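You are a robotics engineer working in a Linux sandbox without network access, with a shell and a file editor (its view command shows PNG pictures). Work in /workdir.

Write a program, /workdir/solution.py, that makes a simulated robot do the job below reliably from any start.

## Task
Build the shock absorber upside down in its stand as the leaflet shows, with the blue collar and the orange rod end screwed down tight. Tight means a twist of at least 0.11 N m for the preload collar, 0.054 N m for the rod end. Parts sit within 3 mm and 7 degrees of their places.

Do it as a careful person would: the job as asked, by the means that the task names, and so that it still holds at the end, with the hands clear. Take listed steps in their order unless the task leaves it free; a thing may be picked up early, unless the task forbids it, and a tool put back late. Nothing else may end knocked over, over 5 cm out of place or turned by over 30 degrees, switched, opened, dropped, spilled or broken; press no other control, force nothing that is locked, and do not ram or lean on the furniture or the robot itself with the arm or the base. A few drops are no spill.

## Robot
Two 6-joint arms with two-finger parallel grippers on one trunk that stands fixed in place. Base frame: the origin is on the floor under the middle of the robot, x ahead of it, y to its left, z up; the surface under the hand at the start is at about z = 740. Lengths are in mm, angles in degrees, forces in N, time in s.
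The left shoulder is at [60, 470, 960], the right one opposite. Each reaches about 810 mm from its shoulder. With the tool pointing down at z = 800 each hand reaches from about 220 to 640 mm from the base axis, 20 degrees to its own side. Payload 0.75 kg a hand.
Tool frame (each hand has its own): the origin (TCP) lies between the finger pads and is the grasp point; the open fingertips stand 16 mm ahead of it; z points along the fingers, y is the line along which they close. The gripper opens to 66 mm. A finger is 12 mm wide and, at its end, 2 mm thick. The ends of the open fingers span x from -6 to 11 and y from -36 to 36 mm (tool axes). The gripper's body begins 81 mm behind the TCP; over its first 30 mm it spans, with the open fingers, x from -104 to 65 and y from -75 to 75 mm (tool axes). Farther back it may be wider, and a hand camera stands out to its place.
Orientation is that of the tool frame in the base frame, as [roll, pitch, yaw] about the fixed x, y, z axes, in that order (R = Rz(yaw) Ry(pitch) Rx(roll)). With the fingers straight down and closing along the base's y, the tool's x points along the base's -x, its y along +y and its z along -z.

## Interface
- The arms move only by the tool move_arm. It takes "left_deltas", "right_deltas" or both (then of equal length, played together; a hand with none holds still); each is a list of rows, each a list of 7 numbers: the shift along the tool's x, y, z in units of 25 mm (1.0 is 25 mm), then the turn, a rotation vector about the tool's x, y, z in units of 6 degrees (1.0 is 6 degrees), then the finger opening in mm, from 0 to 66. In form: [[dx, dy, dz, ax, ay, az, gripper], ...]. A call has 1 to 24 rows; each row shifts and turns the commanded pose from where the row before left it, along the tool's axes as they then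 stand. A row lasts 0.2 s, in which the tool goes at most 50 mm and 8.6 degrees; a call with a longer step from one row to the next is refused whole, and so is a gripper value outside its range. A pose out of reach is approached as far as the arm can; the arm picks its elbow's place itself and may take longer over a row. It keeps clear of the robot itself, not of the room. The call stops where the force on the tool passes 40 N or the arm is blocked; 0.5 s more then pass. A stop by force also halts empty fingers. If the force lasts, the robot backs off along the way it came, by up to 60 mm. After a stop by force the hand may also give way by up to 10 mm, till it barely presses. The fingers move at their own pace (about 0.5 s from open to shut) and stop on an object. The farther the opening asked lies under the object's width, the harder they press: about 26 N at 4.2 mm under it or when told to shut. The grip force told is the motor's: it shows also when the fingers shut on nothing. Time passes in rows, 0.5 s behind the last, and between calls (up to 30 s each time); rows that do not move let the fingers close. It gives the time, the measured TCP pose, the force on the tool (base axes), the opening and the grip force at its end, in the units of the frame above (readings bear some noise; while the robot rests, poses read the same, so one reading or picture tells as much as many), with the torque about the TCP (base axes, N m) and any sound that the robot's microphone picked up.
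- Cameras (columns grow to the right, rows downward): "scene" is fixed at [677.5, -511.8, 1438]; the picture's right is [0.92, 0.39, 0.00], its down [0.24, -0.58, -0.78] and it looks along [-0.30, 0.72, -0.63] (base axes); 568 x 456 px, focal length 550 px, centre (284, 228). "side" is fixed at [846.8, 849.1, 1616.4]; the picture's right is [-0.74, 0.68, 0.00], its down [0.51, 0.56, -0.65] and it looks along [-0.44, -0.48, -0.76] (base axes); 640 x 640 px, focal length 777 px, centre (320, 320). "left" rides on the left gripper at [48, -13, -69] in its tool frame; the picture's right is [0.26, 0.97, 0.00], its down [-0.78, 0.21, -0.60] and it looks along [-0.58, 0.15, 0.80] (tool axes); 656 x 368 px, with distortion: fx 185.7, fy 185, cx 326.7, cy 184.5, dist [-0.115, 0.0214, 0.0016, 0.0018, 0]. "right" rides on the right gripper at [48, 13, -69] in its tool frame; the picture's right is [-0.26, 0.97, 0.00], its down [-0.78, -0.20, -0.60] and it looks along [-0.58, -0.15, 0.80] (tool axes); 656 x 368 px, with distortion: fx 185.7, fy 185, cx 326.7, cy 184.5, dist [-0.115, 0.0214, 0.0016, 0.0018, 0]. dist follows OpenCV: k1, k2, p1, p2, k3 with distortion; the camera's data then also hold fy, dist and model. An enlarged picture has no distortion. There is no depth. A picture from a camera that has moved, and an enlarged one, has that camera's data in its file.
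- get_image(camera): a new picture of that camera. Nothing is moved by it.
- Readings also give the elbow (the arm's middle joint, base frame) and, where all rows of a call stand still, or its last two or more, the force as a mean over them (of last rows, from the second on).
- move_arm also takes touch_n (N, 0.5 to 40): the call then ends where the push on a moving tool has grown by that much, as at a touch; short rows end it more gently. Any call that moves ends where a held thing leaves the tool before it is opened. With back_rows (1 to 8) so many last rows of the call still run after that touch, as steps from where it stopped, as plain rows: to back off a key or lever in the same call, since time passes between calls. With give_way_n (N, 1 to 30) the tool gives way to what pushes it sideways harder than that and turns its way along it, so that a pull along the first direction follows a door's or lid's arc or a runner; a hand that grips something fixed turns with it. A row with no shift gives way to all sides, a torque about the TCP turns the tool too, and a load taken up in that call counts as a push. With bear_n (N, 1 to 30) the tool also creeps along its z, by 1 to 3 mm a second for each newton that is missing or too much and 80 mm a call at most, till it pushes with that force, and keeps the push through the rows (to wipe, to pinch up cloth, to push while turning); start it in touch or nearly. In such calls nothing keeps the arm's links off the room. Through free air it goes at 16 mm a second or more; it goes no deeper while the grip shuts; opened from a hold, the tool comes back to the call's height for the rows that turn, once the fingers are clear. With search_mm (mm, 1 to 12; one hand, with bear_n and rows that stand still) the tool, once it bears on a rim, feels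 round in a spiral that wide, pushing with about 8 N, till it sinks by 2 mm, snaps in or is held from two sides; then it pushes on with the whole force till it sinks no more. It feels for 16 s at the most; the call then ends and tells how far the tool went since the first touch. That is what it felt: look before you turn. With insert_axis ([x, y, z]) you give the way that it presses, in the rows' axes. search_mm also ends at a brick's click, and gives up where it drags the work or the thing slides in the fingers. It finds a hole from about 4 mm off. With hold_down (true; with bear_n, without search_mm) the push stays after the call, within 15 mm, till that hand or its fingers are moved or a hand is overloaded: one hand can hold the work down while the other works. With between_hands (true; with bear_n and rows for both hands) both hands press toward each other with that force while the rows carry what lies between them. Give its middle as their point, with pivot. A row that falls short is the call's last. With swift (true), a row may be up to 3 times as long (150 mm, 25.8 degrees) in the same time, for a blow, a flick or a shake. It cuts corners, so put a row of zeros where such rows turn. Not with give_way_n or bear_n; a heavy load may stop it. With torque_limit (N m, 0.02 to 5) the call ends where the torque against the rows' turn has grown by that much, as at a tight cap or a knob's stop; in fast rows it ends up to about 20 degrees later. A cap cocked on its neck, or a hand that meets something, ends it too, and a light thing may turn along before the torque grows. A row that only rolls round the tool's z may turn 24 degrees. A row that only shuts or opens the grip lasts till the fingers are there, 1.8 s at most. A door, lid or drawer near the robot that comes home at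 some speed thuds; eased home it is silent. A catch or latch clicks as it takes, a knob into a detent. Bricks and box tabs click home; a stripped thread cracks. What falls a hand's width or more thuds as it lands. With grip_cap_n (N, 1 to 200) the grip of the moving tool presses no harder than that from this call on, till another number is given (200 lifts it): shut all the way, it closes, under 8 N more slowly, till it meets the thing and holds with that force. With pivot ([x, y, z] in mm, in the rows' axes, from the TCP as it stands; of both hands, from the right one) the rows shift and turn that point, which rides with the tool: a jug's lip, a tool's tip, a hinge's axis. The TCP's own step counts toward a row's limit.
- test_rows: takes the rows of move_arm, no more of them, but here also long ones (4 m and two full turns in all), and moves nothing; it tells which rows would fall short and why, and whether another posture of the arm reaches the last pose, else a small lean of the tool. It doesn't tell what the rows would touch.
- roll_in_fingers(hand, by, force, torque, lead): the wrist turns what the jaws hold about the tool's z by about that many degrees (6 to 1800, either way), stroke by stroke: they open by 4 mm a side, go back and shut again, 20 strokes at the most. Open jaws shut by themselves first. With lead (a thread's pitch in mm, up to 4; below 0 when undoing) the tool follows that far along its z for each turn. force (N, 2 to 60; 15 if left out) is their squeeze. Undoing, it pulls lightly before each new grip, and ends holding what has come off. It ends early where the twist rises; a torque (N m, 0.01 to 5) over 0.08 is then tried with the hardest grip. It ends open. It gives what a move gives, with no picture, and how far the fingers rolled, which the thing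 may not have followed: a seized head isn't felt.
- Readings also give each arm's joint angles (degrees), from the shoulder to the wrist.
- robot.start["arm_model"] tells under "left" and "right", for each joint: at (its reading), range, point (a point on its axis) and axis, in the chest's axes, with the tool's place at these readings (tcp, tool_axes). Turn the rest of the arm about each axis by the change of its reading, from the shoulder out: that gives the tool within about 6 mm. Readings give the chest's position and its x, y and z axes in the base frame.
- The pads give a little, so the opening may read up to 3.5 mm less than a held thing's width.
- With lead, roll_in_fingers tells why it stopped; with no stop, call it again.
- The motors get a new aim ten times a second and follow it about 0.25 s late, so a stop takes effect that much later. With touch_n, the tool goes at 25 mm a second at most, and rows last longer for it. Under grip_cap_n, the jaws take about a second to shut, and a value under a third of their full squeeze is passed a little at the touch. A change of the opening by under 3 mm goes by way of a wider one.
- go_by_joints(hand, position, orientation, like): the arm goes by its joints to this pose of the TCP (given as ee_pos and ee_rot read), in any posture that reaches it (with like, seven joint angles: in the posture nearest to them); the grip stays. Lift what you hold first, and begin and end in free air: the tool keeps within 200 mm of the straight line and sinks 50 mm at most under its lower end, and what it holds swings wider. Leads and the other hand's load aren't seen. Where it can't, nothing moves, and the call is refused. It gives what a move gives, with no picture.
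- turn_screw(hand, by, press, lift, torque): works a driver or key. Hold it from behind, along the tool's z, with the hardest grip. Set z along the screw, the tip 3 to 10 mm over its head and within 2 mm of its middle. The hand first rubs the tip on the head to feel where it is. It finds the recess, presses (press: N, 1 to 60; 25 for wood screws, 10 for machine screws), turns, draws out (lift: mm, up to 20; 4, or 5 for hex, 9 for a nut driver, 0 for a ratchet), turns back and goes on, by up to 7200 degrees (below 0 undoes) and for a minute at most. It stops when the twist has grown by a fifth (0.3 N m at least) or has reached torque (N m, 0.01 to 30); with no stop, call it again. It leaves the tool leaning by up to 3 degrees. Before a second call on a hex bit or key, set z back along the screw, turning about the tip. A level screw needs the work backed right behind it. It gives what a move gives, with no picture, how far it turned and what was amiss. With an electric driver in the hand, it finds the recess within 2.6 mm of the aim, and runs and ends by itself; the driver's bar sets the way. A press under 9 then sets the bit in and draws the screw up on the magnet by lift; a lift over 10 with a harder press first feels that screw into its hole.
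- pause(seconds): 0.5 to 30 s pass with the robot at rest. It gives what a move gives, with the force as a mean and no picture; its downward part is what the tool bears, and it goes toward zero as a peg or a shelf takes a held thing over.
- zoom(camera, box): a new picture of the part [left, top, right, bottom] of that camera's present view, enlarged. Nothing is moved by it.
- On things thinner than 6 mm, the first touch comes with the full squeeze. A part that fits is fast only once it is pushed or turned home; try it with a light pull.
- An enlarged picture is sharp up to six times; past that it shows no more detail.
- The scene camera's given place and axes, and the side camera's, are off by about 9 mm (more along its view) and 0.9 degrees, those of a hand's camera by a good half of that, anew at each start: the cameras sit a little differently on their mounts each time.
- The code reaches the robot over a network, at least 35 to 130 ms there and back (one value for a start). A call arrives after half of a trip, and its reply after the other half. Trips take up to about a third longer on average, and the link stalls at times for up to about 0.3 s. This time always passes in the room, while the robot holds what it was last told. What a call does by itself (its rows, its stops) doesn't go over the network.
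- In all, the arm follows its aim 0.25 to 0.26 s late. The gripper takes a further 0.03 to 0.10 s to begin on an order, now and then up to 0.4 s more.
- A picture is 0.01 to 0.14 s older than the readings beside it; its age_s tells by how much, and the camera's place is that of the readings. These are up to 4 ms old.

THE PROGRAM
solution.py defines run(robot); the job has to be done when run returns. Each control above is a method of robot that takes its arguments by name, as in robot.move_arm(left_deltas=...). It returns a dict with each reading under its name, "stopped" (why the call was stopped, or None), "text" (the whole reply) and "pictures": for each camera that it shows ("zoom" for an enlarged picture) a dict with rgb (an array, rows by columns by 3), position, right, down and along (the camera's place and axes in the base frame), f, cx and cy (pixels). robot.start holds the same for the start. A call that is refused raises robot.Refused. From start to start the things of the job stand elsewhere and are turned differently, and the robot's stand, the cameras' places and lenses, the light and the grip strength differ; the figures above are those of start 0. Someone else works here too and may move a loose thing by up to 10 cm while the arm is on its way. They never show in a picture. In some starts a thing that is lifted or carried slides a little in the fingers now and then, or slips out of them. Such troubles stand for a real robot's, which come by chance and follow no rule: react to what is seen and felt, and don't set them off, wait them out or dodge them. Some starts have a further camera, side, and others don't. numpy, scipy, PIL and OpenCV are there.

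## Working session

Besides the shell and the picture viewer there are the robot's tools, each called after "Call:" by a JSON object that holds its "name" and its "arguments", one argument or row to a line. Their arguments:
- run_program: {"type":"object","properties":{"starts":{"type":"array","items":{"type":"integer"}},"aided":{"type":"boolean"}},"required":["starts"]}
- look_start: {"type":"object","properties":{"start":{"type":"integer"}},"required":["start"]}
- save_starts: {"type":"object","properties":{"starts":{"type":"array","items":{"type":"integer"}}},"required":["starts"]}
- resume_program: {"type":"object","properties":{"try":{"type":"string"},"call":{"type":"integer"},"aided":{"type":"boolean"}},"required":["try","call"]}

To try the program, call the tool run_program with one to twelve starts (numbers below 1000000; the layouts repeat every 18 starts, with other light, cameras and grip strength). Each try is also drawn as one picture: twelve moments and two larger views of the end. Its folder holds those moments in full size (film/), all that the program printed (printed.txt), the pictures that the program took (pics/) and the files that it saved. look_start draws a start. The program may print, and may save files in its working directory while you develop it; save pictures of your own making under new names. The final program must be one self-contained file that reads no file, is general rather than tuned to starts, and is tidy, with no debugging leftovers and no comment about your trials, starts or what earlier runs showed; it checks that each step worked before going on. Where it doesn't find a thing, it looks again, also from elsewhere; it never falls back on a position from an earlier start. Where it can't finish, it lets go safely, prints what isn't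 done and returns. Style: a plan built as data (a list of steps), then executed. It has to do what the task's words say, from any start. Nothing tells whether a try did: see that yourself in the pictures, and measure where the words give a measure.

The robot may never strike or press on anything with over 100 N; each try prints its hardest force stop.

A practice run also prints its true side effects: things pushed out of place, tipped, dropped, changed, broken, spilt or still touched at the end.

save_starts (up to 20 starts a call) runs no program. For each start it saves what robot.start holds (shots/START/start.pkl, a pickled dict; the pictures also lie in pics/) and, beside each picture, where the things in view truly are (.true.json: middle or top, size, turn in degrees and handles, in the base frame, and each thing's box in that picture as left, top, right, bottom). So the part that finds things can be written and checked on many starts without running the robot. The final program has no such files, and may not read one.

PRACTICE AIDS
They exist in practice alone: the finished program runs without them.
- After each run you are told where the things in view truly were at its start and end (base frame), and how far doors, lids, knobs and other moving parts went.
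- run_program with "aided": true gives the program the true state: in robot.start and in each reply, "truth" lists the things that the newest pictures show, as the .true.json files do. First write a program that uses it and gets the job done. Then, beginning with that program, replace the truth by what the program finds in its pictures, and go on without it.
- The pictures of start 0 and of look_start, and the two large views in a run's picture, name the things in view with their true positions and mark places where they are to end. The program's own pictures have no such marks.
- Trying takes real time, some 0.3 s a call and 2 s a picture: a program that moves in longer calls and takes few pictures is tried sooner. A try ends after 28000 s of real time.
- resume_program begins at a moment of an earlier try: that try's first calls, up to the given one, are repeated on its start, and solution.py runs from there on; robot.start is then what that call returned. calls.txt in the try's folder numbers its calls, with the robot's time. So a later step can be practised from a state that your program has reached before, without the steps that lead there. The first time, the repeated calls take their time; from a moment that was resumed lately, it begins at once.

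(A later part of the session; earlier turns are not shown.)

```bash
cd /workdir; wc -l src/*.py dev/*.py; cat dev/sum.py
```

```text
   111 src/00_head.py
   212 src/10_shapes.py
   270 src/20_vision.py
    56 src/30_kin.py
   212 src/40_arm.py
   295 src/50_bench.py
   512 src/60_job.py
    18 dev/a1.py
     4 dev/build.py
    85 dev/e1.py
   334 dev/e2.py
    59 dev/e3.py
    12 dev/ed.py
    14 dev/ev.py
    75 dev/lib.py
    32 dev/p1.py
    24 dev/sum.py
     7 dev/t1.py
    18 dev/t10.py
    28 dev/t11.py
    14 dev/t12.py
    18 dev/t13.py
    16 dev/t14.py
    10 dev/t15.py
    11 dev/t16.py
    52 dev/t2.py
    10 dev/t3.py
     6 dev/t4.py
     8 dev/t5.py
    15 dev/t6.py
    23 dev/t7.py
    34 dev/t8.py
     7 dev/t9.py
    91 dev/tail.py
  2693 total
from lib import *
import re
for d in sorted(glob.glob(f'/workdir/runs/{sys.argv[1]}_start*'),key=lambda d:int(d.split('start')[1])):
    s=int(d.split('start')[1]);tr=open(d+'/trace.txt').read().split('\n');L=pickle.load(open(d+'/log.pkl','rb'))
    print(f"== {s} L{s%18} real {L[-1][2]['real']-L[0][2]['real']:.0f} grip {max(l[2].get('left_grasp_force',0) for l in L):.0f}",[l for l in tr if 'STEP' in l][-1].split()[-1],[l[12:] for l in tr if 'offsets' in l])
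    last='0'
    for l in tr:
        if l[:4].strip().isdigit():
            last=l[:4]
            if '!!' in l: print('  ',l[:170])
        elif l and 'is built' not in l: print('  ',last,'TROUBLE',l[:100])
    if 'truth' in L[0][2]:
        for n in ('preload collar','rod end'):
            i=[k for k,l in enumerate(tr) if 'leave '+n in l]
            if i:
                j=[l for l in tr[i[-1]:] if 'wind True' in l]
                if j: print('   ',n,'short by',wrap(float(j[0].split('rel ')[1].split()[0])-float(tr[i[-1]].split('rel ')[1].split()[0])),' '.join(j[0].split()[-9:]))
        T={}
        for i,(n,k,r) in enumerate(L):
            for t in r.get('truth',[]):
                o=T.get(t['name']);T[t['name']]=(i,t)
                if o and 'left_ee_pos' in r and norm(np.array(t['centre'])-o[1]['centre'])>12:
                    near=min(norm(np.array(t['centre'])-r[h+'_ee_pos'])+1000*(r[h+'_grasp_force']<5) for h in ('left','right'))
                    if near>70: print('    MOVED',t['name'],o[0],o[1]['centre'],'->',i,t['centre'],t.get('tilt'))
```

```bash
cd /workdir; cat src/00_head.py src/10_shapes.py src/20_vision.py
```

```text
"""Build a shock absorber upside down in its stand.

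Things are found by their colours in the hand cameras and measured by fitting
their outlines. The same fits calibrate each camera (against its own fingers)
and each arm (against the stand and the holder). One arm builds; the other
fetches what lies out of its reach. The job itself is the list PLAN at the end.

Lengths are in mm, angles in degrees, poses are 4 x 4 matrices.
"""
from copy import copy
from dataclasses import dataclass, replace
from itertools import product

import cv2
import numpy as np
from scipy.ndimage import maximum_filter
from scipy.optimize import least_squares
from scipy.spatial.transform import Rotation

TABLE = 740.0
X, Y, Z = np.eye(3)


class Trouble(Exception):
    """A step did not work out; it may be tried again."""


# ---------------------------------------------------------------- geometry

def unit(v):
    return v / (np.linalg.norm(v, axis=-1, keepdims=True) + 1e-12)


def norm(v):
    return np.linalg.norm(v, axis=-1)


def wrap(angle, period=360.0):
    return (angle + period / 2) % period - period / 2


def shift(v):
    """Pose(s) that shift by the vector(s) v."""
    v = np.asarray(v, float)
    pose = np.tile(np.eye(4), v.shape[:-1] + (1, 1))
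    pose[..., :3, 3] = v
    return pose


def turn(axis, angle=1.0):
    """Pose(s) that turn by the rotation vector(s) axis * angle."""
    vector = np.asarray(angle, float)[..., None] * axis
    pose = shift(np.zeros(vector.shape))
    matrix = Rotation.from_rotvec(vector.reshape(-1, 3), degrees=True).as_matrix()
    pose[..., :3, :3] = matrix.reshape(vector.shape + (3,))
    return pose


def rotation_vector(pose):
    return Rotation.from_matrix(pose[..., :3, :3]).as_rotvec(degrees=True)


def origin(pose):
    return pose[..., :3, 3]


def axis_of(pose):
    return pose[..., :3, 2]


def inverse(pose):
    return np.linalg.inv(pose)


def carry(pose, points):
    """Points given in the frame(s) pose, in the outer frame."""
    points = np.asarray(points, float)
    if points.ndim == 1:
        return pose[..., :3, :3] @ points + origin(pose)
    return points @ np.swapaxes(pose[..., :3, :3], -1, -2) + origin(pose)[..., None, :]


def turned_about(pose, point, vector):
    return shift(point) @ turn(vector) @ shift(-point) @ pose


def angle_between(a, b):
    return np.degrees(np.arccos(np.clip((unit(a) * unit(b)).sum(-1), -1, 1)))


def swing(a, b):
    """The rotation vector that takes direction a to direction b."""
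    return unit(np.cross(a, b)) * angle_between(a, b)


def heading(v):
    return np.degrees(np.arctan2(v[..., 1], v[..., 0]))


def yaw_of(pose):
    return heading(pose[..., :3, 0])


def between(a, b, fractions):
    """Poses on the straight way from pose a to pose b."""
    fractions = np.asarray(fractions, float)
    poses = turn(rotation_vector(b @ inverse(a)), fractions) @ a
    poses[:, :3, 3] = origin(a) + np.outer(fractions, origin(b) - origin(a))
    return poses


# ------------------------------------------------------------------ shapes

class Piece:
    """A convex solid spanned between two rings of corners, in one colour.

    A piece without thickness is a mark on another one, such as a hole's mouth.
    """

    def __init__(self, lower, upper, colour=None):
        self.colour = colour
        self.corners = np.vstack([lower, upper])
        self.flat = np.allclose(lower, upper)
        self.middle = self.corners.mean(0)
        self.span = norm(self.corners - self.middle).max() + 1
        n = len(lower)
        this, following = np.arange(n), (np.arange(n) + 1) % n
        top = unit(np.cross(upper - upper.mean(0), upper[following] - upper.mean(0)).sum(0))
        sides = unit(np.cross(lower[following] - lower, top if self.flat else upper - lower))
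        self.normals = np.vstack([sides, -top, top])
        self.offsets = (self.normals * np.vstack([lower, lower[0], upper[0]])).sum(1)
        self.edges = np.vstack([np.c_[this, following], np.c_[this, following] + n,
                                np.c_[this, this + n]])
        self.faces = np.vstack([np.c_[this, np.full(n, n)], np.c_[this, np.full(n, n + 1)],
                                np.c_[this, (this - 1) % n]])

    def outline(self, eye):
        """The ends of the edges that bound the piece as seen from eye."""
        front = self.normals @ eye > self.offsets
        if self.flat:
            seen = (self.faces[:, 1] == len(front) - 1) & front[-1]
        else:
            seen = front[self.faces[:, 0]] != front[self.faces[:, 1]]
        return self.corners[self.edges[seen]]

    def hides(self, points, eye, margin=0.0):
        """Which points lie behind the piece, grown by margin, as seen from eye."""
        if self.flat:
            return np.zeros(len(points), bool)
        room = self.offsets + margin - points @ self.normals.T
        rate = unit(eye - points) @ self.normals.T + 1e-12
        enter = np.where(rate < 0, room / rate, 0.0).max(1)
        leave = np.where(rate > 0, room / rate, np.inf).min(1)
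        return leave > np.maximum(enter, 0) + 0.05


def circle(radius, z):
    a = np.linspace(0, 2 * np.pi, 40, endpoint=False)
    return np.c_[radius * np.cos(a), radius * np.sin(a), np.full(len(a), z)]


def rectangle(length, width, z, radius=0.0):
    arc = np.linspace(0, np.pi / 2, 6 if radius else 1)
    return np.array([[sx * (length / 2 - radius) + radius * np.cos(a + k * np.pi / 2),
                      sy * (width / 2 - radius) + radius * np.sin(a + k * np.pi / 2), z]
                     for k, (sx, sy) in enumerate([(1, 1), (-1, 1), (-1, -1), (1, -1)])
                     for a in arc])


def cone(z0, z1, r0, r1, colour=None, at=np.eye(4)):
    return Piece(carry(at, circle(r0, z0)), carry(at, circle(r1, z1)), colour)


def drum(z0, z1, radius, colour=None, at=np.eye(4)):
    return cone(z0, z1, radius, radius, colour, at)


def hole(z, radius, at=np.eye(4)):
    return drum(z, z, radius, None, at)


def slab(z0, z1, length, width, colour=None, radius=0.0, at=np.eye(4)):
    return Piece(carry(at, rectangle(length, width, z0, radius)),
                 carry(at, rectangle(length, width, z1, radius)), colour)


def tag(profile, thickness, colour):
    """A flat piece standing in the x-z plane; profile lists (z, half width) from below."""
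    z, half = np.transpose(profile)
    ring = np.c_[np.r_[half, -half[::-1]], np.zeros(2 * len(z)), np.r_[z, z[::-1]]]
    return Piece(ring + Y * thickness / 2, ring - Y * thickness / 2, colour)


# A finger's cross-sections: z, middle x, half width, inner and outer face beyond half the opening.
FINGER = np.array([[-45.0, -1.56, 21.82, 5.75, 28.22], [15.81, 3.23, 4.99, -0.05, 1.66]])


def fingers(gap):
    """The two fingers, in the tool's frame."""
    rings = [rectangle(2 * half, outer - inner, z) + [x, (gap + inner + outer) / 2, 0]
             for z, x, half, inner, outer in FINGER]
    return [Piece(*rings, "dark"), Piece(*(ring[::-1] * [1, -1, 1] for ring in rings), "dark")]


def gripper(gap):
    """The whole hand, in the tool's frame: fingers, their roots, rail, motor, camera and wrist."""
    roots = [slab(-75, -45, 66, 30, at=shift(Y * side * (gap / 2 + 20))) for side in (-1, 1)]
    return fingers(gap) + roots + [slab(-100, -75, 74, 154), slab(-138, -90, 76, 54, at=shift(X * -68)),
                                   slab(-100, -55, 36, 64, at=shift(X * 48)), slab(-225, -100, 70, 70)]


@dataclass(frozen=True, eq=False)
class Kind:
    """A thing of the job. Its origin is the middle of its foot, z is up when it is in its place."""

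    name: str
    shape: list
    radius: float
    height: float
    colour: str                 # the patch by which it is spotted: colour, middle and radius
    patch: tuple
    patch_radius: float
    contrast: float = 0.9       # the likeness to expect of it
    yaws: tuple = (0,)          # the ways to try it standing
    lying: tuple = ()           # the ways to try it lying
    reversible: bool = False    # whether both ends are alike

    def corners(self):
        return np.vstack([piece.corners for piece in self.shape])

    def middle(self, pose):
        return carry(pose, Z * self.height / 2)

    def may_lean(self):
        """Whether it is flat enough to rest aslant on an edge."""
        return self.height < self.radius < 20

    def attitudes(self, aslant=False):
        """The ways in which it may rest on the plane z = 0, with its middle over the origin."""
        poses = [turn(Z, yaw) for yaw in self.yaws] + [turn(Z, yaw) @ turn(X, 90) for yaw in self.lying]
        if aslant and self.may_lean():
            poses += [turn(Z, yaw) @ turn(X, 22) for yaw in range(0, 360, 45)] + [FLIP]
        return [shift(-np.r_[self.middle(pose)[:2], carry(pose, self.corners())[:, 2].min()]) @ pose
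                for pose in poses]


FLIP, DOWN = turn(X, 180), turn(Y, 180)
PAGE = shift(Y * -94) @ turn(X, 62)

STAND = Kind("stand", [slab(1.5, 12.8, 96, 72, "dark", 8), slab(12.8, 12.8, 96, 72, None, 8),
                       slab(14, 30, 31, 25, "blue"), slab(30, 30, 31, 25)],
             57, 30, "blue", (0, 0, 22), 14, 0.45, tuple(range(0, 180, 10)))
HOLDER = Kind("holder", [slab(0, 6, 176, 116, "grey", 2), slab(6, 21, 25.7, 19.5, at=shift([-50, 32.2, 0])),
                         drum(6, 14.8, 9.5, at=shift([8.4, 32.2, 0])), drum(6, 12, 1.5, at=shift([56.4, -30, 0]))],
              105, 21, "red", (-50, 32.2, 26), 10, 0.1, tuple(range(0, 360, 4)))
LEAFLET = Kind("leaflet", [slab(-3, 0, 420, 297, at=PAGE @ shift(Y * 154)),
                           slab(0.2, 0.2, 92.4, 70.6, "dark", 8, PAGE @ shift([99.8, 42.6, 0])),
                           slab(0.3, 0.3, 15.7, 8.7, "orange", 0, PAGE @ shift([99.8, 42.6, 0]))],
               230, 265, "orange", carry(PAGE, [99.8, 42.6, 0]), 7, 0.4, tuple(range(-150, -20, 10)))
BODY = Kind("shock body", [slab(0, 15.5, 14, 8, "red"), drum(15.5, 24.9, 12, "red"), drum(24.9, 65.6, 10.05),
                           cone(65.6, 70.7, 10.05, 6.55), hole(70.7, 6.55), drum(70.7, 113.6, 2),
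                           cone(113.6, 115, 2, 0.7)],
            12, 115, "red", (0, 0, 18), 10, 0.45, (0, 90), tuple(range(0, 360, 15)))
COLLAR = Kind("preload collar", [drum(0.1, 8.9, 15.95, "blue"), hole(8.9, 10.4), hole(-0.1, 10.4, FLIP)],
              16, 9, "blue", (0, 0, 5), 18, 0.7, (0,), tuple(range(0, 180, 30)), True)
BUMP_STOP = Kind("bump stop", [drum(0.7, 9.8, 7, "cream"), hole(9.8, 7), hole(10, 2.3),
                               hole(-0.7, 7, FLIP), hole(-0.5, 2.3, FLIP)],
                 7, 10.5, "cream", (0, 0, 5), 7, 0.6, (0,), tuple(range(0, 180, 30)), True)
SPRING = Kind("coil spring", [drum(0.85, 63.15, 12.8, "yellow"), hole(63.15, 11.2), hole(-0.85, 11.2, FLIP)],
              13, 64, "yellow", (0, 0, 34), 18, 0.55, (0,), tuple(range(0, 180, 15)), True)
SEAT = Kind("spring seat", [drum(0, 4, 9, "dark"), drum(4, 11.5, 14.25, "dark"), hole(11.5, 14.25), hole(11.8, 2.9),
                            hole(0, 9, FLIP), hole(0, 2.8, FLIP)],
            14.3, 12, "dark", (0, 0, 7), 14, 0.35, (0,), tuple(range(0, 360, 30)))
ROD_END = Kind("rod end", [drum(0, 8.5, 6, "orange"),
                           tag([(8.5, 5.8), (15, 7.8), (21, 7.9), (24, 7.05), (26.6, 4.9)], 7.7, "orange"),
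                           hole(3.85, 3.4, shift(Z * 18.4) @ turn(X, 90)),
                           hole(3.85, 3.4, shift(Z * 18.4) @ turn(X, -90))],
               8, 26.6, "orange", (0, 0, 15), 9, 0.5, tuple(range(0, 180, 30)), tuple(range(0, 360, 30)))
PARTS = (BODY, COLLAR, BUMP_STOP, SPRING, SEAT, ROD_END)


@dataclass(frozen=True)
class Handling:
    """How a thing is gripped and where it goes."""

    widths: tuple               # across its x and y where it is gripped
    hold: float                 # height over its foot at which the pads take it
    level: float                # height of its foot over the bench when it is in its place
    lean: float                 # how far the hand may lean while it puts the thing there
    rights: float = 0.0         # the tilt from which it safely rights itself when set down
    pad_x: float = 3.0          # where across the pads its axis goes
    thread: float = 0.0         # length of its thread
    pitch: float = 0.0
    twist: float = 0.0          # N m with which it is pulled tight, well over what the task asks
    press: float = 0.0          # N with which the stand is held down meanwhile

    def grips(self, lean, shallower=0.0):
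        """The tool's poses in the thing's frame, from each side on which it can be gripped."""
        sides = np.arange(0, 360, 15 if self.widths[0] == self.widths[1] else 90)
        return shift(Z * self.hold) @ turn(Z, sides) @ turn(Y, lean) @ DOWN @ shift(-self.pad() - Z * shallower)

    def winding(self):
        """The angle by which it has to be screwed."""
        return 360 * self.thread / self.pitch

    def pad(self):
        return np.array([self.pad_x, 0, 12.0])

    def width(self, grip):
        return np.where(abs(grip[..., 0, 1]) > 0.7, *self.widths)


HANDLING = {
    STAND: Handling((31, 25), 23, 0, 20),
    BODY: Handling((20, 20), 50, 15, 60),
    COLLAR: Handling((32, 32), 5.5, 40.8, 20, 30, pad_x=2.0, thread=3, pitch=1, twist=0.25, press=15),
    BUMP_STOP: Handling((14, 14), 6, 86.3, 20, 20),
    SPRING: Handling((26, 26), 48, 49.5, 20),
    SEAT: Handling((28.5, 28.5), 7, 109.3, 20, 30),
    ROD_END: Handling((16, 8), 15, 122.5, 0, 10, pad_x=0.5, thread=3, pitch=0.5, twist=0.14, press=7),
}


# ------------------------------------------------------------------ vision

def ramp(value, low, high):
    return np.clip((value - low) / (high - low), 0, 1)


def sample(image, pixels):
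    return cv2.remap(image, pixels.astype(np.float32), None, cv2.INTER_LINEAR, borderMode=cv2.BORDER_REPLICATE)


# Colours by log(red / green), log(green / blue) and lightness, all against the table's.
COLOURS = {
    "blue": lambda r, y, light: ramp(-r - y, 0.25, 0.55),
    "red": lambda r, y, light: ramp(r - abs(y), 0.2, 0.5),
    "orange": lambda r, y, light: ramp(r, 0.25, 0.45) * ramp(y, 0.15, 0.35),
    "yellow": lambda r, y, light: ramp(y - 2 * abs(r), 0.06, 0.2),
    "cream": lambda r, y, light: ramp(y, 0.02, 0.1) * ramp(y, 0.35, 0.22) * ramp(abs(r - 0.04), 0.16, 0.08),
    "bench": lambda r, y, light: ramp(light, 0.4, 0.55) * ramp(abs(r) + abs(y), 0.3, 0.2),
    "dark": lambda r, y, light: ramp(-np.log(light), 0, 2) * ramp(abs(r + y), 0.6, 0.3),
    "grey": lambda r, y, light: ramp(-np.log(light), 0, 2) * ramp(abs(r + y), 0.6, 0.3) * ramp(light, 0.25, 0.4),
}


class View:
    """An enlarged picture, with its camera's pose and the blinds (shape, pose) that hide part of it."""

    def __init__(self, picture, camera, blinds=()):
        self.camera = camera
        self.blinds = list(blinds)
        self.focal = picture["f"]
        self.centre = np.array([picture["cx"], picture["cy"]]) - 0.5
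        rgb = picture["rgb"].astype(np.float32) + 6
        self.size = np.array(rgb.shape[1::-1])
        soft = cv2.GaussianBlur(rgb, (0, 0), 1.2)
        white = self._white(soft[::4, ::4].reshape(-1, 3))
        self.plain = cv2.GaussianBlur(rgb, (0, 0), 0.8) / white
        self.tones = np.sqrt(self.plain)
        red, green, blue = np.moveaxis(np.log(soft / white), 2, 0)
        self._hues = red - green, green - blue, (soft / white).mean(2)
        self._colours = {}

    @staticmethod
    def _white(pixels):
        """The colour of the table, taken from the light and nearly grey pixels."""
        tint = pixels.max(1) / pixels.min(1)
        grey = pixels[tint <= max(1.3, np.percentile(tint, 20))]
        light = grey.mean(1)
        level = np.percentile(light, 80)
        plain = grey[(light > 0.6 * level) & (grey.max(1) < 252)]
        cast = np.median(unit(plain if len(plain) > 50 else grey), 0)
        return (cast / cast.mean() * level).astype(np.float32)

    def behind(self, blinds):
        """The same view with further blinds."""
        view = copy(self)
        view.blinds = self.blinds + list(blinds)
        return view

    def colour(self, name):
        """How much each pixel has the named colour, from 0 to 1."""
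        if name not in self._colours:
            image = COLOURS[name](*self._hues).astype(np.float32)
            if name == "yellow":  # close the gaps between the spring's coils
                width = int(self.focal / 60) * 2 + 1
                disc = cv2.getStructuringElement(cv2.MORPH_ELLIPSE, (width, width))
                image = cv2.morphologyEx(image, cv2.MORPH_CLOSE, disc)
            self._colours[name] = image
        return self._colours[name]

    def project(self, points):
        local = (points - origin(self.camera)) @ self.camera[:3, :3]
        return local[..., :2] / np.maximum(local[..., 2:], 1) * self.focal + self.centre

    def scale(self, point):
        """Pixels per mm at a point."""
        return self.focal / max((point - origin(self.camera)) @ axis_of(self.camera), 30)

    def point(self, pixels, height):
        """The points at this height that the pixels show."""
        flat = (pixels - self.centre) / self.focal
        rays = flat @ self.camera[:3, :2].T + axis_of(self.camera)
        return origin(self.camera) + rays * (height - origin(self.camera)[2]) / np.minimum(rays[..., 2:], -1e-3)

    def patches(self, colour, radius, height):
        """The points at this height where a patch of a colour shows, the clearest first."""
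        small = cv2.resize(self.colour(colour), None, fx=0.25, fy=0.25, interpolation=cv2.INTER_AREA)
        size = radius * self.scale(self.point(self.size / 2, height)) / 4
        peaks = cv2.GaussianBlur(small, (0, 0), 0.65 * size) - cv2.GaussianBlur(small, (0, 0), 1.4 * size)
        rows, columns = np.nonzero((peaks == maximum_filter(peaks, int(size) + 3)) & (peaks > 0.05))
        order = np.argsort(-peaks[rows, columns])
        points = self.point(np.c_[columns, rows][order] * 4 + 1.5, height)
        return points[self.shows(points)]

    def shows(self, points):
        pixels = self.project(points)
        seen = ((pixels > 3) & (pixels < self.size - 4)).all(1)
        for shape, pose in self.blinds:
            back = inverse(pose)
            local, eye = carry(back, points), carry(back, origin(self.camera))
            rays = unit(local - eye)
            for piece in shape:
                near = seen & ((rays @ (piece.middle - eye)) ** 2 > norm(piece.middle - eye) ** 2 - piece.span ** 2)
                if near.any():
                    seen[near] = ~piece.hides(local[near], eye, 0.4)
        return seen

    def outline(self, shape, pose, spacing=3.0):
        """For each piece, samples of its visible outline: own points, pixels and outward normals."""
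        eye = carry(inverse(pose), origin(self.camera))
        for piece in shape:
            ends = piece.outline(eye)
            if not len(ends):
                continue
            span = np.diff(self.project(carry(pose, ends)), axis=1)[:, 0]
            total = np.r_[0, np.cumsum(np.minimum(norm(span), 1000))]
            at = np.arange(spacing / 2, total[-1], spacing)
            k = np.searchsorted(total, at) - 1
            share = ((at - total[k]) / np.diff(total)[k])[:, None]
            points = ends[k, 0] * (1 - share) + ends[k, 1] * share
            seen = self.shows(carry(pose, points))
            for other in shape:
                if other is not piece:
                    seen &= ~other.hides(points, eye)
            if seen.any():
                pixels = self.project(carry(pose, points[seen]))
                normals = unit(span[k[seen], ::-1]) * [1, -1]
                outward = ((pixels - self.project(carry(pose, piece.middle))) * normals).sum(1)
                yield piece, points[seen], pixels, normals * np.sign(outward)[:, None]

    def likeness(self, shape, pose, shifts, reach=2.0):
        """For each shift of a pose, how much more the shape's colours show inside its outline than outside."""
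        total, count = np.zeros(len(shifts)), 6
        scale = self.scale(origin(pose))
        for piece, points, _, normals in self.outline(shape, pose, max(3.0, scale * reach / 2)):
            if piece.colour:
                pixels = self.project(carry(pose, points) + shifts[:, None])
                for step in np.array([-1.5, -1.0, -0.5, 0.5, 1.0, 1.5]) * reach * scale:
                    total -= np.sign(step) * sample(self.colour(piece.colour), pixels + step * normals).sum(1) / 3
                count += len(points)
        return total / count

    def edges(self, shape, pose, window):
        """Seek the picture's edge across each sample of a shape's outline.

        Gives the samples in the shape's frame, and for each its normal in the
        picture, the edge's pixel, how clear that edge is, and its say in a
        vote, in which a small piece counts for more than its length.
        """
        steps = np.arange(-window - 2, window + 3)
        found = [(np.zeros((0, 3)), np.zeros((0, 2)), np.zeros((0, 2)), np.zeros(0), np.zeros(0))]
        for piece, points, pixels, normals in self.outline(shape, pose):
            lines = pixels[:, None] + steps[:, None] * normals[:, None]
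            along = normals[:, None, ::-1] * [1, -1]

            def slope(image):
                profile = sum(sample(image, lines + side * along) for side in (-1, 0, 1))
                return (profile[:, :-2] - profile[:, 2:]) / 3

            contrast, clarity = norm(slope(self.plain)), norm(slope(self.tones))
            fading = slope(self.colour(piece.colour)) if piece.colour else np.zeros(clarity.shape)
            contrast, clarity = (np.hypot(each, 0.15 * np.maximum(fading, 0)) for each in (contrast, clarity))
            appeal = (np.minimum(clarity, 0.15) + 0.1 * clarity) * (1 + np.clip(6 * fading, -0.7, 2))
            peak = (contrast[:, 1:-1] >= contrast[:, :-2]) & (contrast[:, 1:-1] >= contrast[:, 2:])
            best = np.argmax(peak * appeal[:, 1:-1] * np.exp(-0.5 * (steps[2:-2] / window) ** 2), 1)
            rows = np.arange(len(best))
            a, b, c = (contrast[rows, best + i] for i in range(3))
            offset = steps[best + 2] + 0.5 * np.clip((a - c) / (a - 2 * b + c - 1e-9), -1, 1)
            weights = peak[rows, best] * ramp(clarity[rows, best + 1], 0.02, 0.08)
            say = np.full(len(points), (len(points) + 10) ** -0.5)
            found.append((points, normals, pixels + offset[:, None] * normals, weights, say))
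        return [np.concatenate(column) for column in zip(*found)]

    def misses(self, edges, pose):
        """By how many pixels the samples of a shape at pose miss their edges."""
        points, normals, pixels = edges[:3]
        return ((self.project(carry(pose, points)) - pixels) * normals).sum(1)

    def agreement(self, shape, pose):
        """The share of a shape's visible outline that the picture bears out."""
        tolerance = max(1.3, 0.35 * self.scale(origin(pose)))
        edges = self.edges(shape, pose, int(round(2.5 * tolerance)))
        borne_out = ramp(abs(self.misses(edges, pose)), 1.6 * tolerance, 0.4 * tolerance) * ramp(edges[3], 0, 0.3)
        return borne_out @ edges[4] / (edges[4].sum() + 0.5)


def softened(misses, scale):
    """Residuals under a Cauchy loss."""
    return np.sign(misses) * np.sqrt(np.log1p((misses / scale) ** 2))


def fit(sights, pose, spread, about, slack=2.0):
    """Fit a pose to sights (view, shape), starting up to slack mm off.

    spread tells how far pose may be off, along and around the axes of the frame about.
    """
    rest = inverse(about) @ pose

    def moved(x):
        step = np.eye(4)
        step[:3, 3] = (x * spread)[:3]
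        step[:3, :3] = cv2.Rodrigues(np.radians(x * spread)[3:])[0]
        return about @ step @ rest

    def residuals(x):
        now = moved(x)
        return np.concatenate([x] + [0.6 * edges[3] * softened(view.misses(edges, now), 0.2 * window)
                                     for view, edges, window in matches])

    x = np.zeros(6)
    for stage in np.linspace(1, 0, 6):
        matches = []
        for view, shape in sights:
            window = int(round(2.4 * max(1.5, slack * view.scale(origin(pose)) / 2.4) ** stage))
            matches.append((view, view.edges(shape, moved(x), window), window))
        x = least_squares(residuals, x, method="lm", max_nfev=60).x
    return moved(x)


def grid(*ranges):
    return np.array(list(product(*ranges)), float)


def ranked(findings):
    """Pairs of a score and a pose, the best first."""
    return sorted(findings, key=lambda finding: -finding[0])


def on_bench(point):
    return 150 < point[0] < 680 and abs(point[1]) < 700


def merit(view, kind, pose):
    """From 0 to 1, how surely a picture shows a thing at this pose."""
    likeness = view.likeness(kind.shape, pose, np.zeros((1, 3)), 1.2)[0] / kind.contrast
    return view.agreement(kind.shape, pose) * ramp(likeness, 0.1, 0.85)


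def spot(view, kind, allowed=on_bench):
    """The best (merit, pose) for a thing that rests on the bench, anywhere in a picture."""
    reach = np.clip(kind.radius / 5, 1.5, 3.0)
    shifts = grid(range(-4, 5), range(-4, 5), [0]) * reach
    guesses = []
    for patch in [p for p in view.patches(kind.colour, kind.patch_radius, TABLE + kind.patch[2]) if allowed(p)][:7]:
        tried = []
        for pose in kind.attitudes():
            middle = carry(pose, kind.patch)
            pose = shift(view.point(view.project(patch), TABLE + 2 + middle[2]) - middle) @ pose
            likeness = view.likeness(kind.shape, pose, shifts, reach)
            tried.append((likeness.max() / kind.contrast, shift(shifts[likeness.argmax()]) @ pose))
        guesses += [(min(likeness, 1) - 0.05 * rank, pose) for rank, (likeness, pose) in enumerate(ranked(tried))]
    guesses = ranked(guesses)
    likely = [pose for likeness, pose in guesses[:6] if likeness > max(0.25, 0.55 * guesses[0][0])]
    tilt = 12 if kind.may_lean() else 3
    sure, pose = refine(view, kind, likely, np.array([8, 8, 4, tilt, tilt, 10]), 1.5 * reach)
    coloured = np.vstack([piece.corners for piece in kind.shape if piece.colour])
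    return sure and sure * ramp(view.shows(carry(pose, coloured)).mean(), 0.2, 0.7), pose


def refine(view, kind, guesses, spread, slack=2.0, shifts=np.zeros((1, 3)), axes=np.eye(4)):
    """The best (merit, pose) to be had from these guesses, each first shifted to where its colours are."""
    found = [(0.0, None)]
    for pose in guesses:
        likeness = view.likeness(kind.shape, pose, shifts) / kind.contrast - 0.003 * norm(shifts)
        pose = shift(shifts[likeness.argmax()]) @ pose
        about = shift(kind.middle(pose) - origin(axes)) @ axes
        pose = fit([(view, kind.shape)], pose, spread, about, slack)
        found.append((merit(view, kind, pose), pose))
    return ranked(found)[0]
```

```bash
cd /workdir; cat src/30_kin.py src/40_arm.py
```

```text
# -------------------------------------------------------------- kinematics

class Linkage:
    """An arm's geometry. Its angles: heading, upper arm, elbow, forearm roll, wrist, tool roll."""

    FLANGE = turn(Y, 90)

    def __init__(self, start, hand):
        model = start["arm_model"][hand]
        chest = np.round(start["chest position"])
        points = np.array(model["point"])
        self.shoulder = chest + points[1]
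        self.upper, self.fore = norm(points[3] - points[1]), norm(points[5] - points[3])
        self.tool = norm(model["tcp"] - points[5])
        pose = shift(chest + model["tcp"])
        pose[:3, :3] = np.transpose(model["tool_axes"])
        used = [0, 1, 3, 4, 5, 6]
        zero = (self.angles(pose) - np.array(model["at"])[used]) * [0, 1, 1, 0, 1, 0]
        self.low, self.high = np.array(model["range"])[used].T + zero

    def joints(self, q):
        """The elbow's place and the tool's pose."""
        q = np.moveaxis(np.asarray(q, float), -1, 0)
        elbow = shift(self.shoulder) @ turn(Z, q[0]) @ turn(Y, q[1]) @ shift(X * self.upper)
        wrist = elbow @ turn(Y, q[2]) @ shift(X * self.fore) @ turn(X, q[3]) @ turn(Y, q[4])
        return origin(elbow), wrist @ turn(X, q[5]) @ shift(X * self.tool) @ self.FLANGE

    def pose(self, q):
        return self.joints(q)[1]

    def angles(self, pose):
        """The angles for a pose, elbow up and wrist bent; out of reach the elbow is straight."""
        reach = origin(pose) - axis_of(pose) * self.tool - self.shoulder
        length = norm(reach)
        cosine = (length ** 2 - self.upper ** 2 - self.fore ** 2) / (2 * self.upper * self.fore)
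        elbow = np.arccos(np.clip(cosine, -1, 1))
        raised = np.arctan2(self.fore * np.sin(elbow), self.upper + self.fore * np.cos(elbow))
        upper, elbow = np.degrees([-np.arcsin(reach[..., 2] / length) - raised, elbow])
        m = turn(Y, -upper - elbow) @ turn(Z, -heading(reach)) @ pose @ self.FLANGE.T
        wrist = np.degrees([np.arctan2(m[..., 1, 0], -m[..., 2, 0]), np.arccos(np.clip(m[..., 0, 0], -1, 1)),
                            np.arctan2(m[..., 0, 1], m[..., 0, 2])])
        return np.stack([heading(reach), upper, elbow, *wrist], -1)


def read_pose(reply, hand):
    pose = shift(reply[hand + "_ee_pos"])
    pose[:3, :3] = Rotation.from_euler("xyz", reply[hand + "_ee_rot"], degrees=True).as_matrix()
    return pose


def camera_pose(picture):
    pose = shift(picture["position"])
    pose[:3, :3] = Rotation.from_matrix(np.c_[picture["right"], picture["down"], picture["along"]]).as_matrix()
    return pose


class Arm:
    """One arm: its calibration, its camera, and its motion through the play of its soft joints."""

    PLAY = np.array([0.16, 0.7, 0.45, 0.13, 0.18, 0.15])

    def __init__(self, robot, hand):
        self.robot, self.hand = robot, hand
        self.linkage = Linkage(robot.start, hand)
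        self.side = np.sign(self.linkage.shoulder[1])
        self.lens = robot.start["pictures"][hand]
        self.told_mount = self.mount = inverse(read_pose(robot.start, hand)) @ camera_pose(self.lens)
        self.offsets = np.zeros(6)
        self.opening = 66.0
        self.load, self.load_pose = None, None
        self._read(robot.start)
        self.command, self.play = self.reading, np.zeros(6)

    def _read(self, reply):
        pose = read_pose(reply, self.hand)
        self.reading = self.linkage.angles(pose)
        self.gap = reply[self.hand + "_finger_gap"]
        self.push = reply[self.hand + "_contact_force"][2]
        self.twist = -float(np.dot(reply[self.hand + "_ft_torque"], axis_of(pose)))

    @property
    def angles(self):
        return self.reading + self.offsets

    @property
    def pose(self):
        return self.linkage.pose(self.angles)

    def distance(self, points):
        """How far points lie from the shoulder, seen from above."""
        return norm((points - self.linkage.shoulder)[..., :2])

    def strain(self, angles):
        """How awkward postures are; infinite for those that the arm cannot take."""
        q = angles - self.offsets
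        inside = ((q > self.linkage.low + 4) & (q < self.linkage.high - 4)).all(-1)
        inside &= norm(origin(self.linkage.pose(q))[..., :2]) > 210
        _, _, elbow, forearm, wrist, roll = np.moveaxis(q, -1, 0)
        cost = 3 * ramp(elbow, 45, 22) ** 2 + ramp(wrist, 40, 20) + (forearm / 50) ** 2 + (roll / 150) ** 2
        return np.where(inside & (elbow > 21) & (wrist > 20), cost, np.inf)

    def raised(self, pose, height):
        """A pose lifted to a height, and drawn in as far as the arm's reach demands."""
        pose = shift(Z * max(0, height - origin(pose)[2])) @ pose
        reach = carry(pose, -Z * self.linkage.tool) - self.linkage.shoulder
        excess = norm(reach[:2]) - np.sqrt(592 ** 2 - reach[2] ** 2)
        return shift(-unit(reach * [1, 1, 0]) * max(0, excess)) @ pose

    def _send(self, commands, **options):
        """Play joint commands as rows. Gives the reason if the arm did not get to their end."""
        poses = self.linkage.pose(np.vstack([self.command, commands]))
        steps = inverse(poses[:-1]) @ poses[1:]
        rows = np.c_[origin(steps) / 25, rotation_vector(steps) / 6, np.full(len(steps), self.opening)].round(7)
        lag = self.command - self.reading
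        for first in range(0, len(rows), 24):
            reply = self.robot.move_arm(**{self.hand + "_deltas": rows[first:first + 24].tolist()}, **options)
            self._read(reply)
            self.command = commands[min(first + 24, len(rows)) - 1]
            if reply["stopped"] or norm(origin(self.linkage.pose(self.command) - read_pose(reply, self.hand))) > 45:
                self.command, self.play = self.reading, np.zeros(6)
                return reply["stopped"] or "it fell short"
        self.play = self.play + self.command - self.reading - lag
        return None

    def follow(self, path):
        """Move through joint angles, leading each joint by its play."""
        start, last, play, commands = self.angles, self.angles, self.play, []
        for angles in path:
            moving = abs(angles - last) > 0.04
            play = np.where(moving, np.sign(angles - last) * self.PLAY, play)
            last = np.where(moving, angles, last)
            commands.append(self.command + angles - start + play - self.play)
        stopped = self._send(commands + commands[-1:] * 2)
        if stopped:
            raise Trouble(f"the {self.hand} arm was stopped: {stopped}")
        short = abs(path[-1] - start)[:5].max() < 3
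        self.play = np.clip(play + short * (path[-1] - self.angles), -self.PLAY, self.PLAY)

    def move(self, goal, step=25.0):
        """Move the tool straight to a pose."""
        start = self.pose
        rows = max(norm(origin(goal) - origin(start)) / step, norm(rotation_vector(goal @ inverse(start))) / 6)
        self.follow(self.linkage.angles(between(start, goal, np.linspace(0, 1, int(rows) + 2)[1:])))

    def nudge(self, point, sideways, down=0.0):
        """Shift a point of the tool a little; sideways only by the joints with the least play."""
        angles = self.linkage.angles(shift(-down * Z) @ self.pose)
        fine = np.eye(6)[[0, 4]]
        rates = (carry(self.linkage.pose(angles + 0.1 * fine), point) - carry(self.linkage.pose(angles), point)) * 10
        angles = angles + np.clip(np.linalg.solve(rates[:, :2].T, sideways[:2]), -1.5, 1.5) @ fine
        self.follow(np.linspace(self.angles, angles, 3 + int(abs(down) / 4))[1:])

    def settle(self, goal, point, tolerance=1.0):
        """Correct until a point of the tool is where the pose goal has it."""
        for _ in range(8):
            error = carry(goal, point) - carry(self.pose, point)
            if abs(error[2]) > 1.2 * tolerance or norm(error[:2]) > 3 * tolerance:
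                self.move(goal, 4)
            elif norm(error[:2]) > tolerance:
                self.nudge(point, error)
            else:
                return

    def lower(self, point, line, height, step, tolerance):
        """Lower a point of the tool along the z axis of the pose line. Gives whether it got to the height."""
        pressed, waited = 0.0, 0
        for _ in range(60):
            here = carry(self.pose, point)
            error = origin(line) + axis_of(line) * (here - origin(line))[2] / axis_of(line)[2] - here
            aside = norm(error) > tolerance and waited < 5
            if pressed > 5 or (here[2] < height + 0.5 and not aside):
                break
            waited = waited + 1 if aside else 0
            down = 0.0 if aside else np.clip(here[2] - height, 1.2, step)
            self.nudge(point, error * (norm(error) > 0.4 * tolerance), down)
            pressed = max(0.0, pressed + 0.9 * down - here[2] + carry(self.pose, point)[2])
        play = self.play
        self.bear(min(self.push, 2))
        self.play = play
        return pressed <= 5

    def bear(self, force):
        """Rest the tool on what is under it with so many N; each mm of aim adds about one."""
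        for _ in range(4):
            missing = np.clip(force - self.push, -12, 8)
            if abs(missing) < 2:
                break
            self._send([self.linkage.angles(shift(-missing * Z) @ self.linkage.pose(self.command))])

    def roll(self, angle, rate, **options):
        """Turn the tool about its own axis, by rate degrees a row."""
        shares = np.linspace(0, 1, int(abs(angle) / rate) + 2)[1:]
        return self._send(self.command + np.outer(shares, np.eye(6)[5] * angle), **options)

    def grip(self, opening):
        self.opening = float(np.clip(opening, 0, 66))
        self._send([self.command])

    def holds(self):
        """Whether the shut fingers stand as wide as their load is."""
        return self.load is not None and -3.8 < self.gap - HANDLING[self.load].width(inverse(self.load_pose)) < 1.2

    def blinds(self):
        return [(self.load.shape, self.pose @ self.load_pose)] if self.load else []

    def release(self, room=20.0):
        self.load = self.load_pose = None
        self.grip(self.gap + room)

    def view(self, box):
        picture = self.robot.zoom(camera=self.hand, box=[int(edge) for edge in box])["pictures"]["zoom"]
        self.reading = self.linkage.angles(camera_pose(picture) @ inverse(self.told_mount))
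        return View(picture, self.pose @ self.mount, [(fingers(self.gap), self.pose)])

    def find_mount(self):
        """Find the camera's true pose on the hand from the outlines of the fingers."""
        sights = []
        for opening in (24, 45, 66):
            self.grip(opening)
            view = self.view((207, 90, 447, 230))
            view.camera, view.blinds = np.eye(4), []
            sights.append((view, fingers(self.gap)))
        shifts = grid(range(-18, 19, 3), range(-18, 19, 3), range(-27, 28, 3))
        tool = inverse(self.told_mount)
        tool = shift(shifts[np.argmax(sum(view.likeness(shape, tool, shifts) for view, shape in sights))]) @ tool
        tool = fit(sights, tool, np.array([8, 8, 8, 0.7, 0.7, 0.7]), tool, 3)
        self.mount = inverse(tool)
        return np.mean([view.agreement(shape, tool) for view, shape in sights]) > 0.6

    def look(self, points, margin):
        """A view that takes in these points and so many mm around them."""
        around = (np.reshape(points, (-1, 1, 3)) + margin * np.vstack([np.eye(3), -np.eye(3)])).reshape(-1, 3)
        local = carry(inverse(self.pose @ self.mount), around)
        flat = local[:, :2] / np.maximum(local[:, 2:], 0.4 * norm(local)[:, None])
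        squared = (flat ** 2).sum(1, keepdims=True)
        bent = flat * (1 + self.lens["dist"][0] * squared + self.lens["dist"][1] * squared ** 2)
        pixels = bent * self.lens["f"] + [self.lens["cx"], self.lens["cy"]]
        size = np.array(self.lens["rgb"].shape[1::-1])
        low, high = np.clip([pixels.min(0), pixels.max(0)], 0, size)
        half = np.clip((high - low) / 2, 55, 170)
        middle = np.clip((low + high) / 2, half, size - half)
        return self.view(np.r_[middle - half, middle + half])


def calibrate(sightings):
    """Set the arms' joint offsets from sightings (arm, kind, tool pose, seen pose) of things flat on the bench."""
    arms = list(dict.fromkeys(sighting[0] for sighting in sightings))
    records = [(arm, kind, arm.linkage.angles(tool) - arm.offsets, inverse(tool) @ seen)
               for arm, kind, tool, seen in sightings]

    def residuals(x, scale):
        offsets = dict(zip(arms, x.reshape(-1, 6)))
        misfits = [x / 2.5]
        for landmark in dict.fromkeys(record[1] for record in records):
            poses = np.array([arm.linkage.pose(reading + offsets[arm]) @ local
                              for arm, kind, reading, local in records if kind is landmark])
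            free = np.c_[origin(poses)[:, :2], 2 * wrap(yaw_of(poses) - yaw_of(poses[0]), 180)]
            known = np.c_[(origin(poses)[:, 2] - TABLE) / 2, 1.5 * np.degrees(axis_of(poses)[:, :2])]
            misfits.append(2 * scale * softened(np.c_[free - free.mean(0), known], scale).ravel())
        return np.concatenate(misfits)

    x = np.concatenate([arm.offsets for arm in arms])
    for scale in (30, 4, 1):
        x = least_squares(residuals, x, args=(scale,), max_nfev=15).x
    for arm, offsets in zip(arms, x.reshape(-1, 6)):
        arm.offsets = offsets
```

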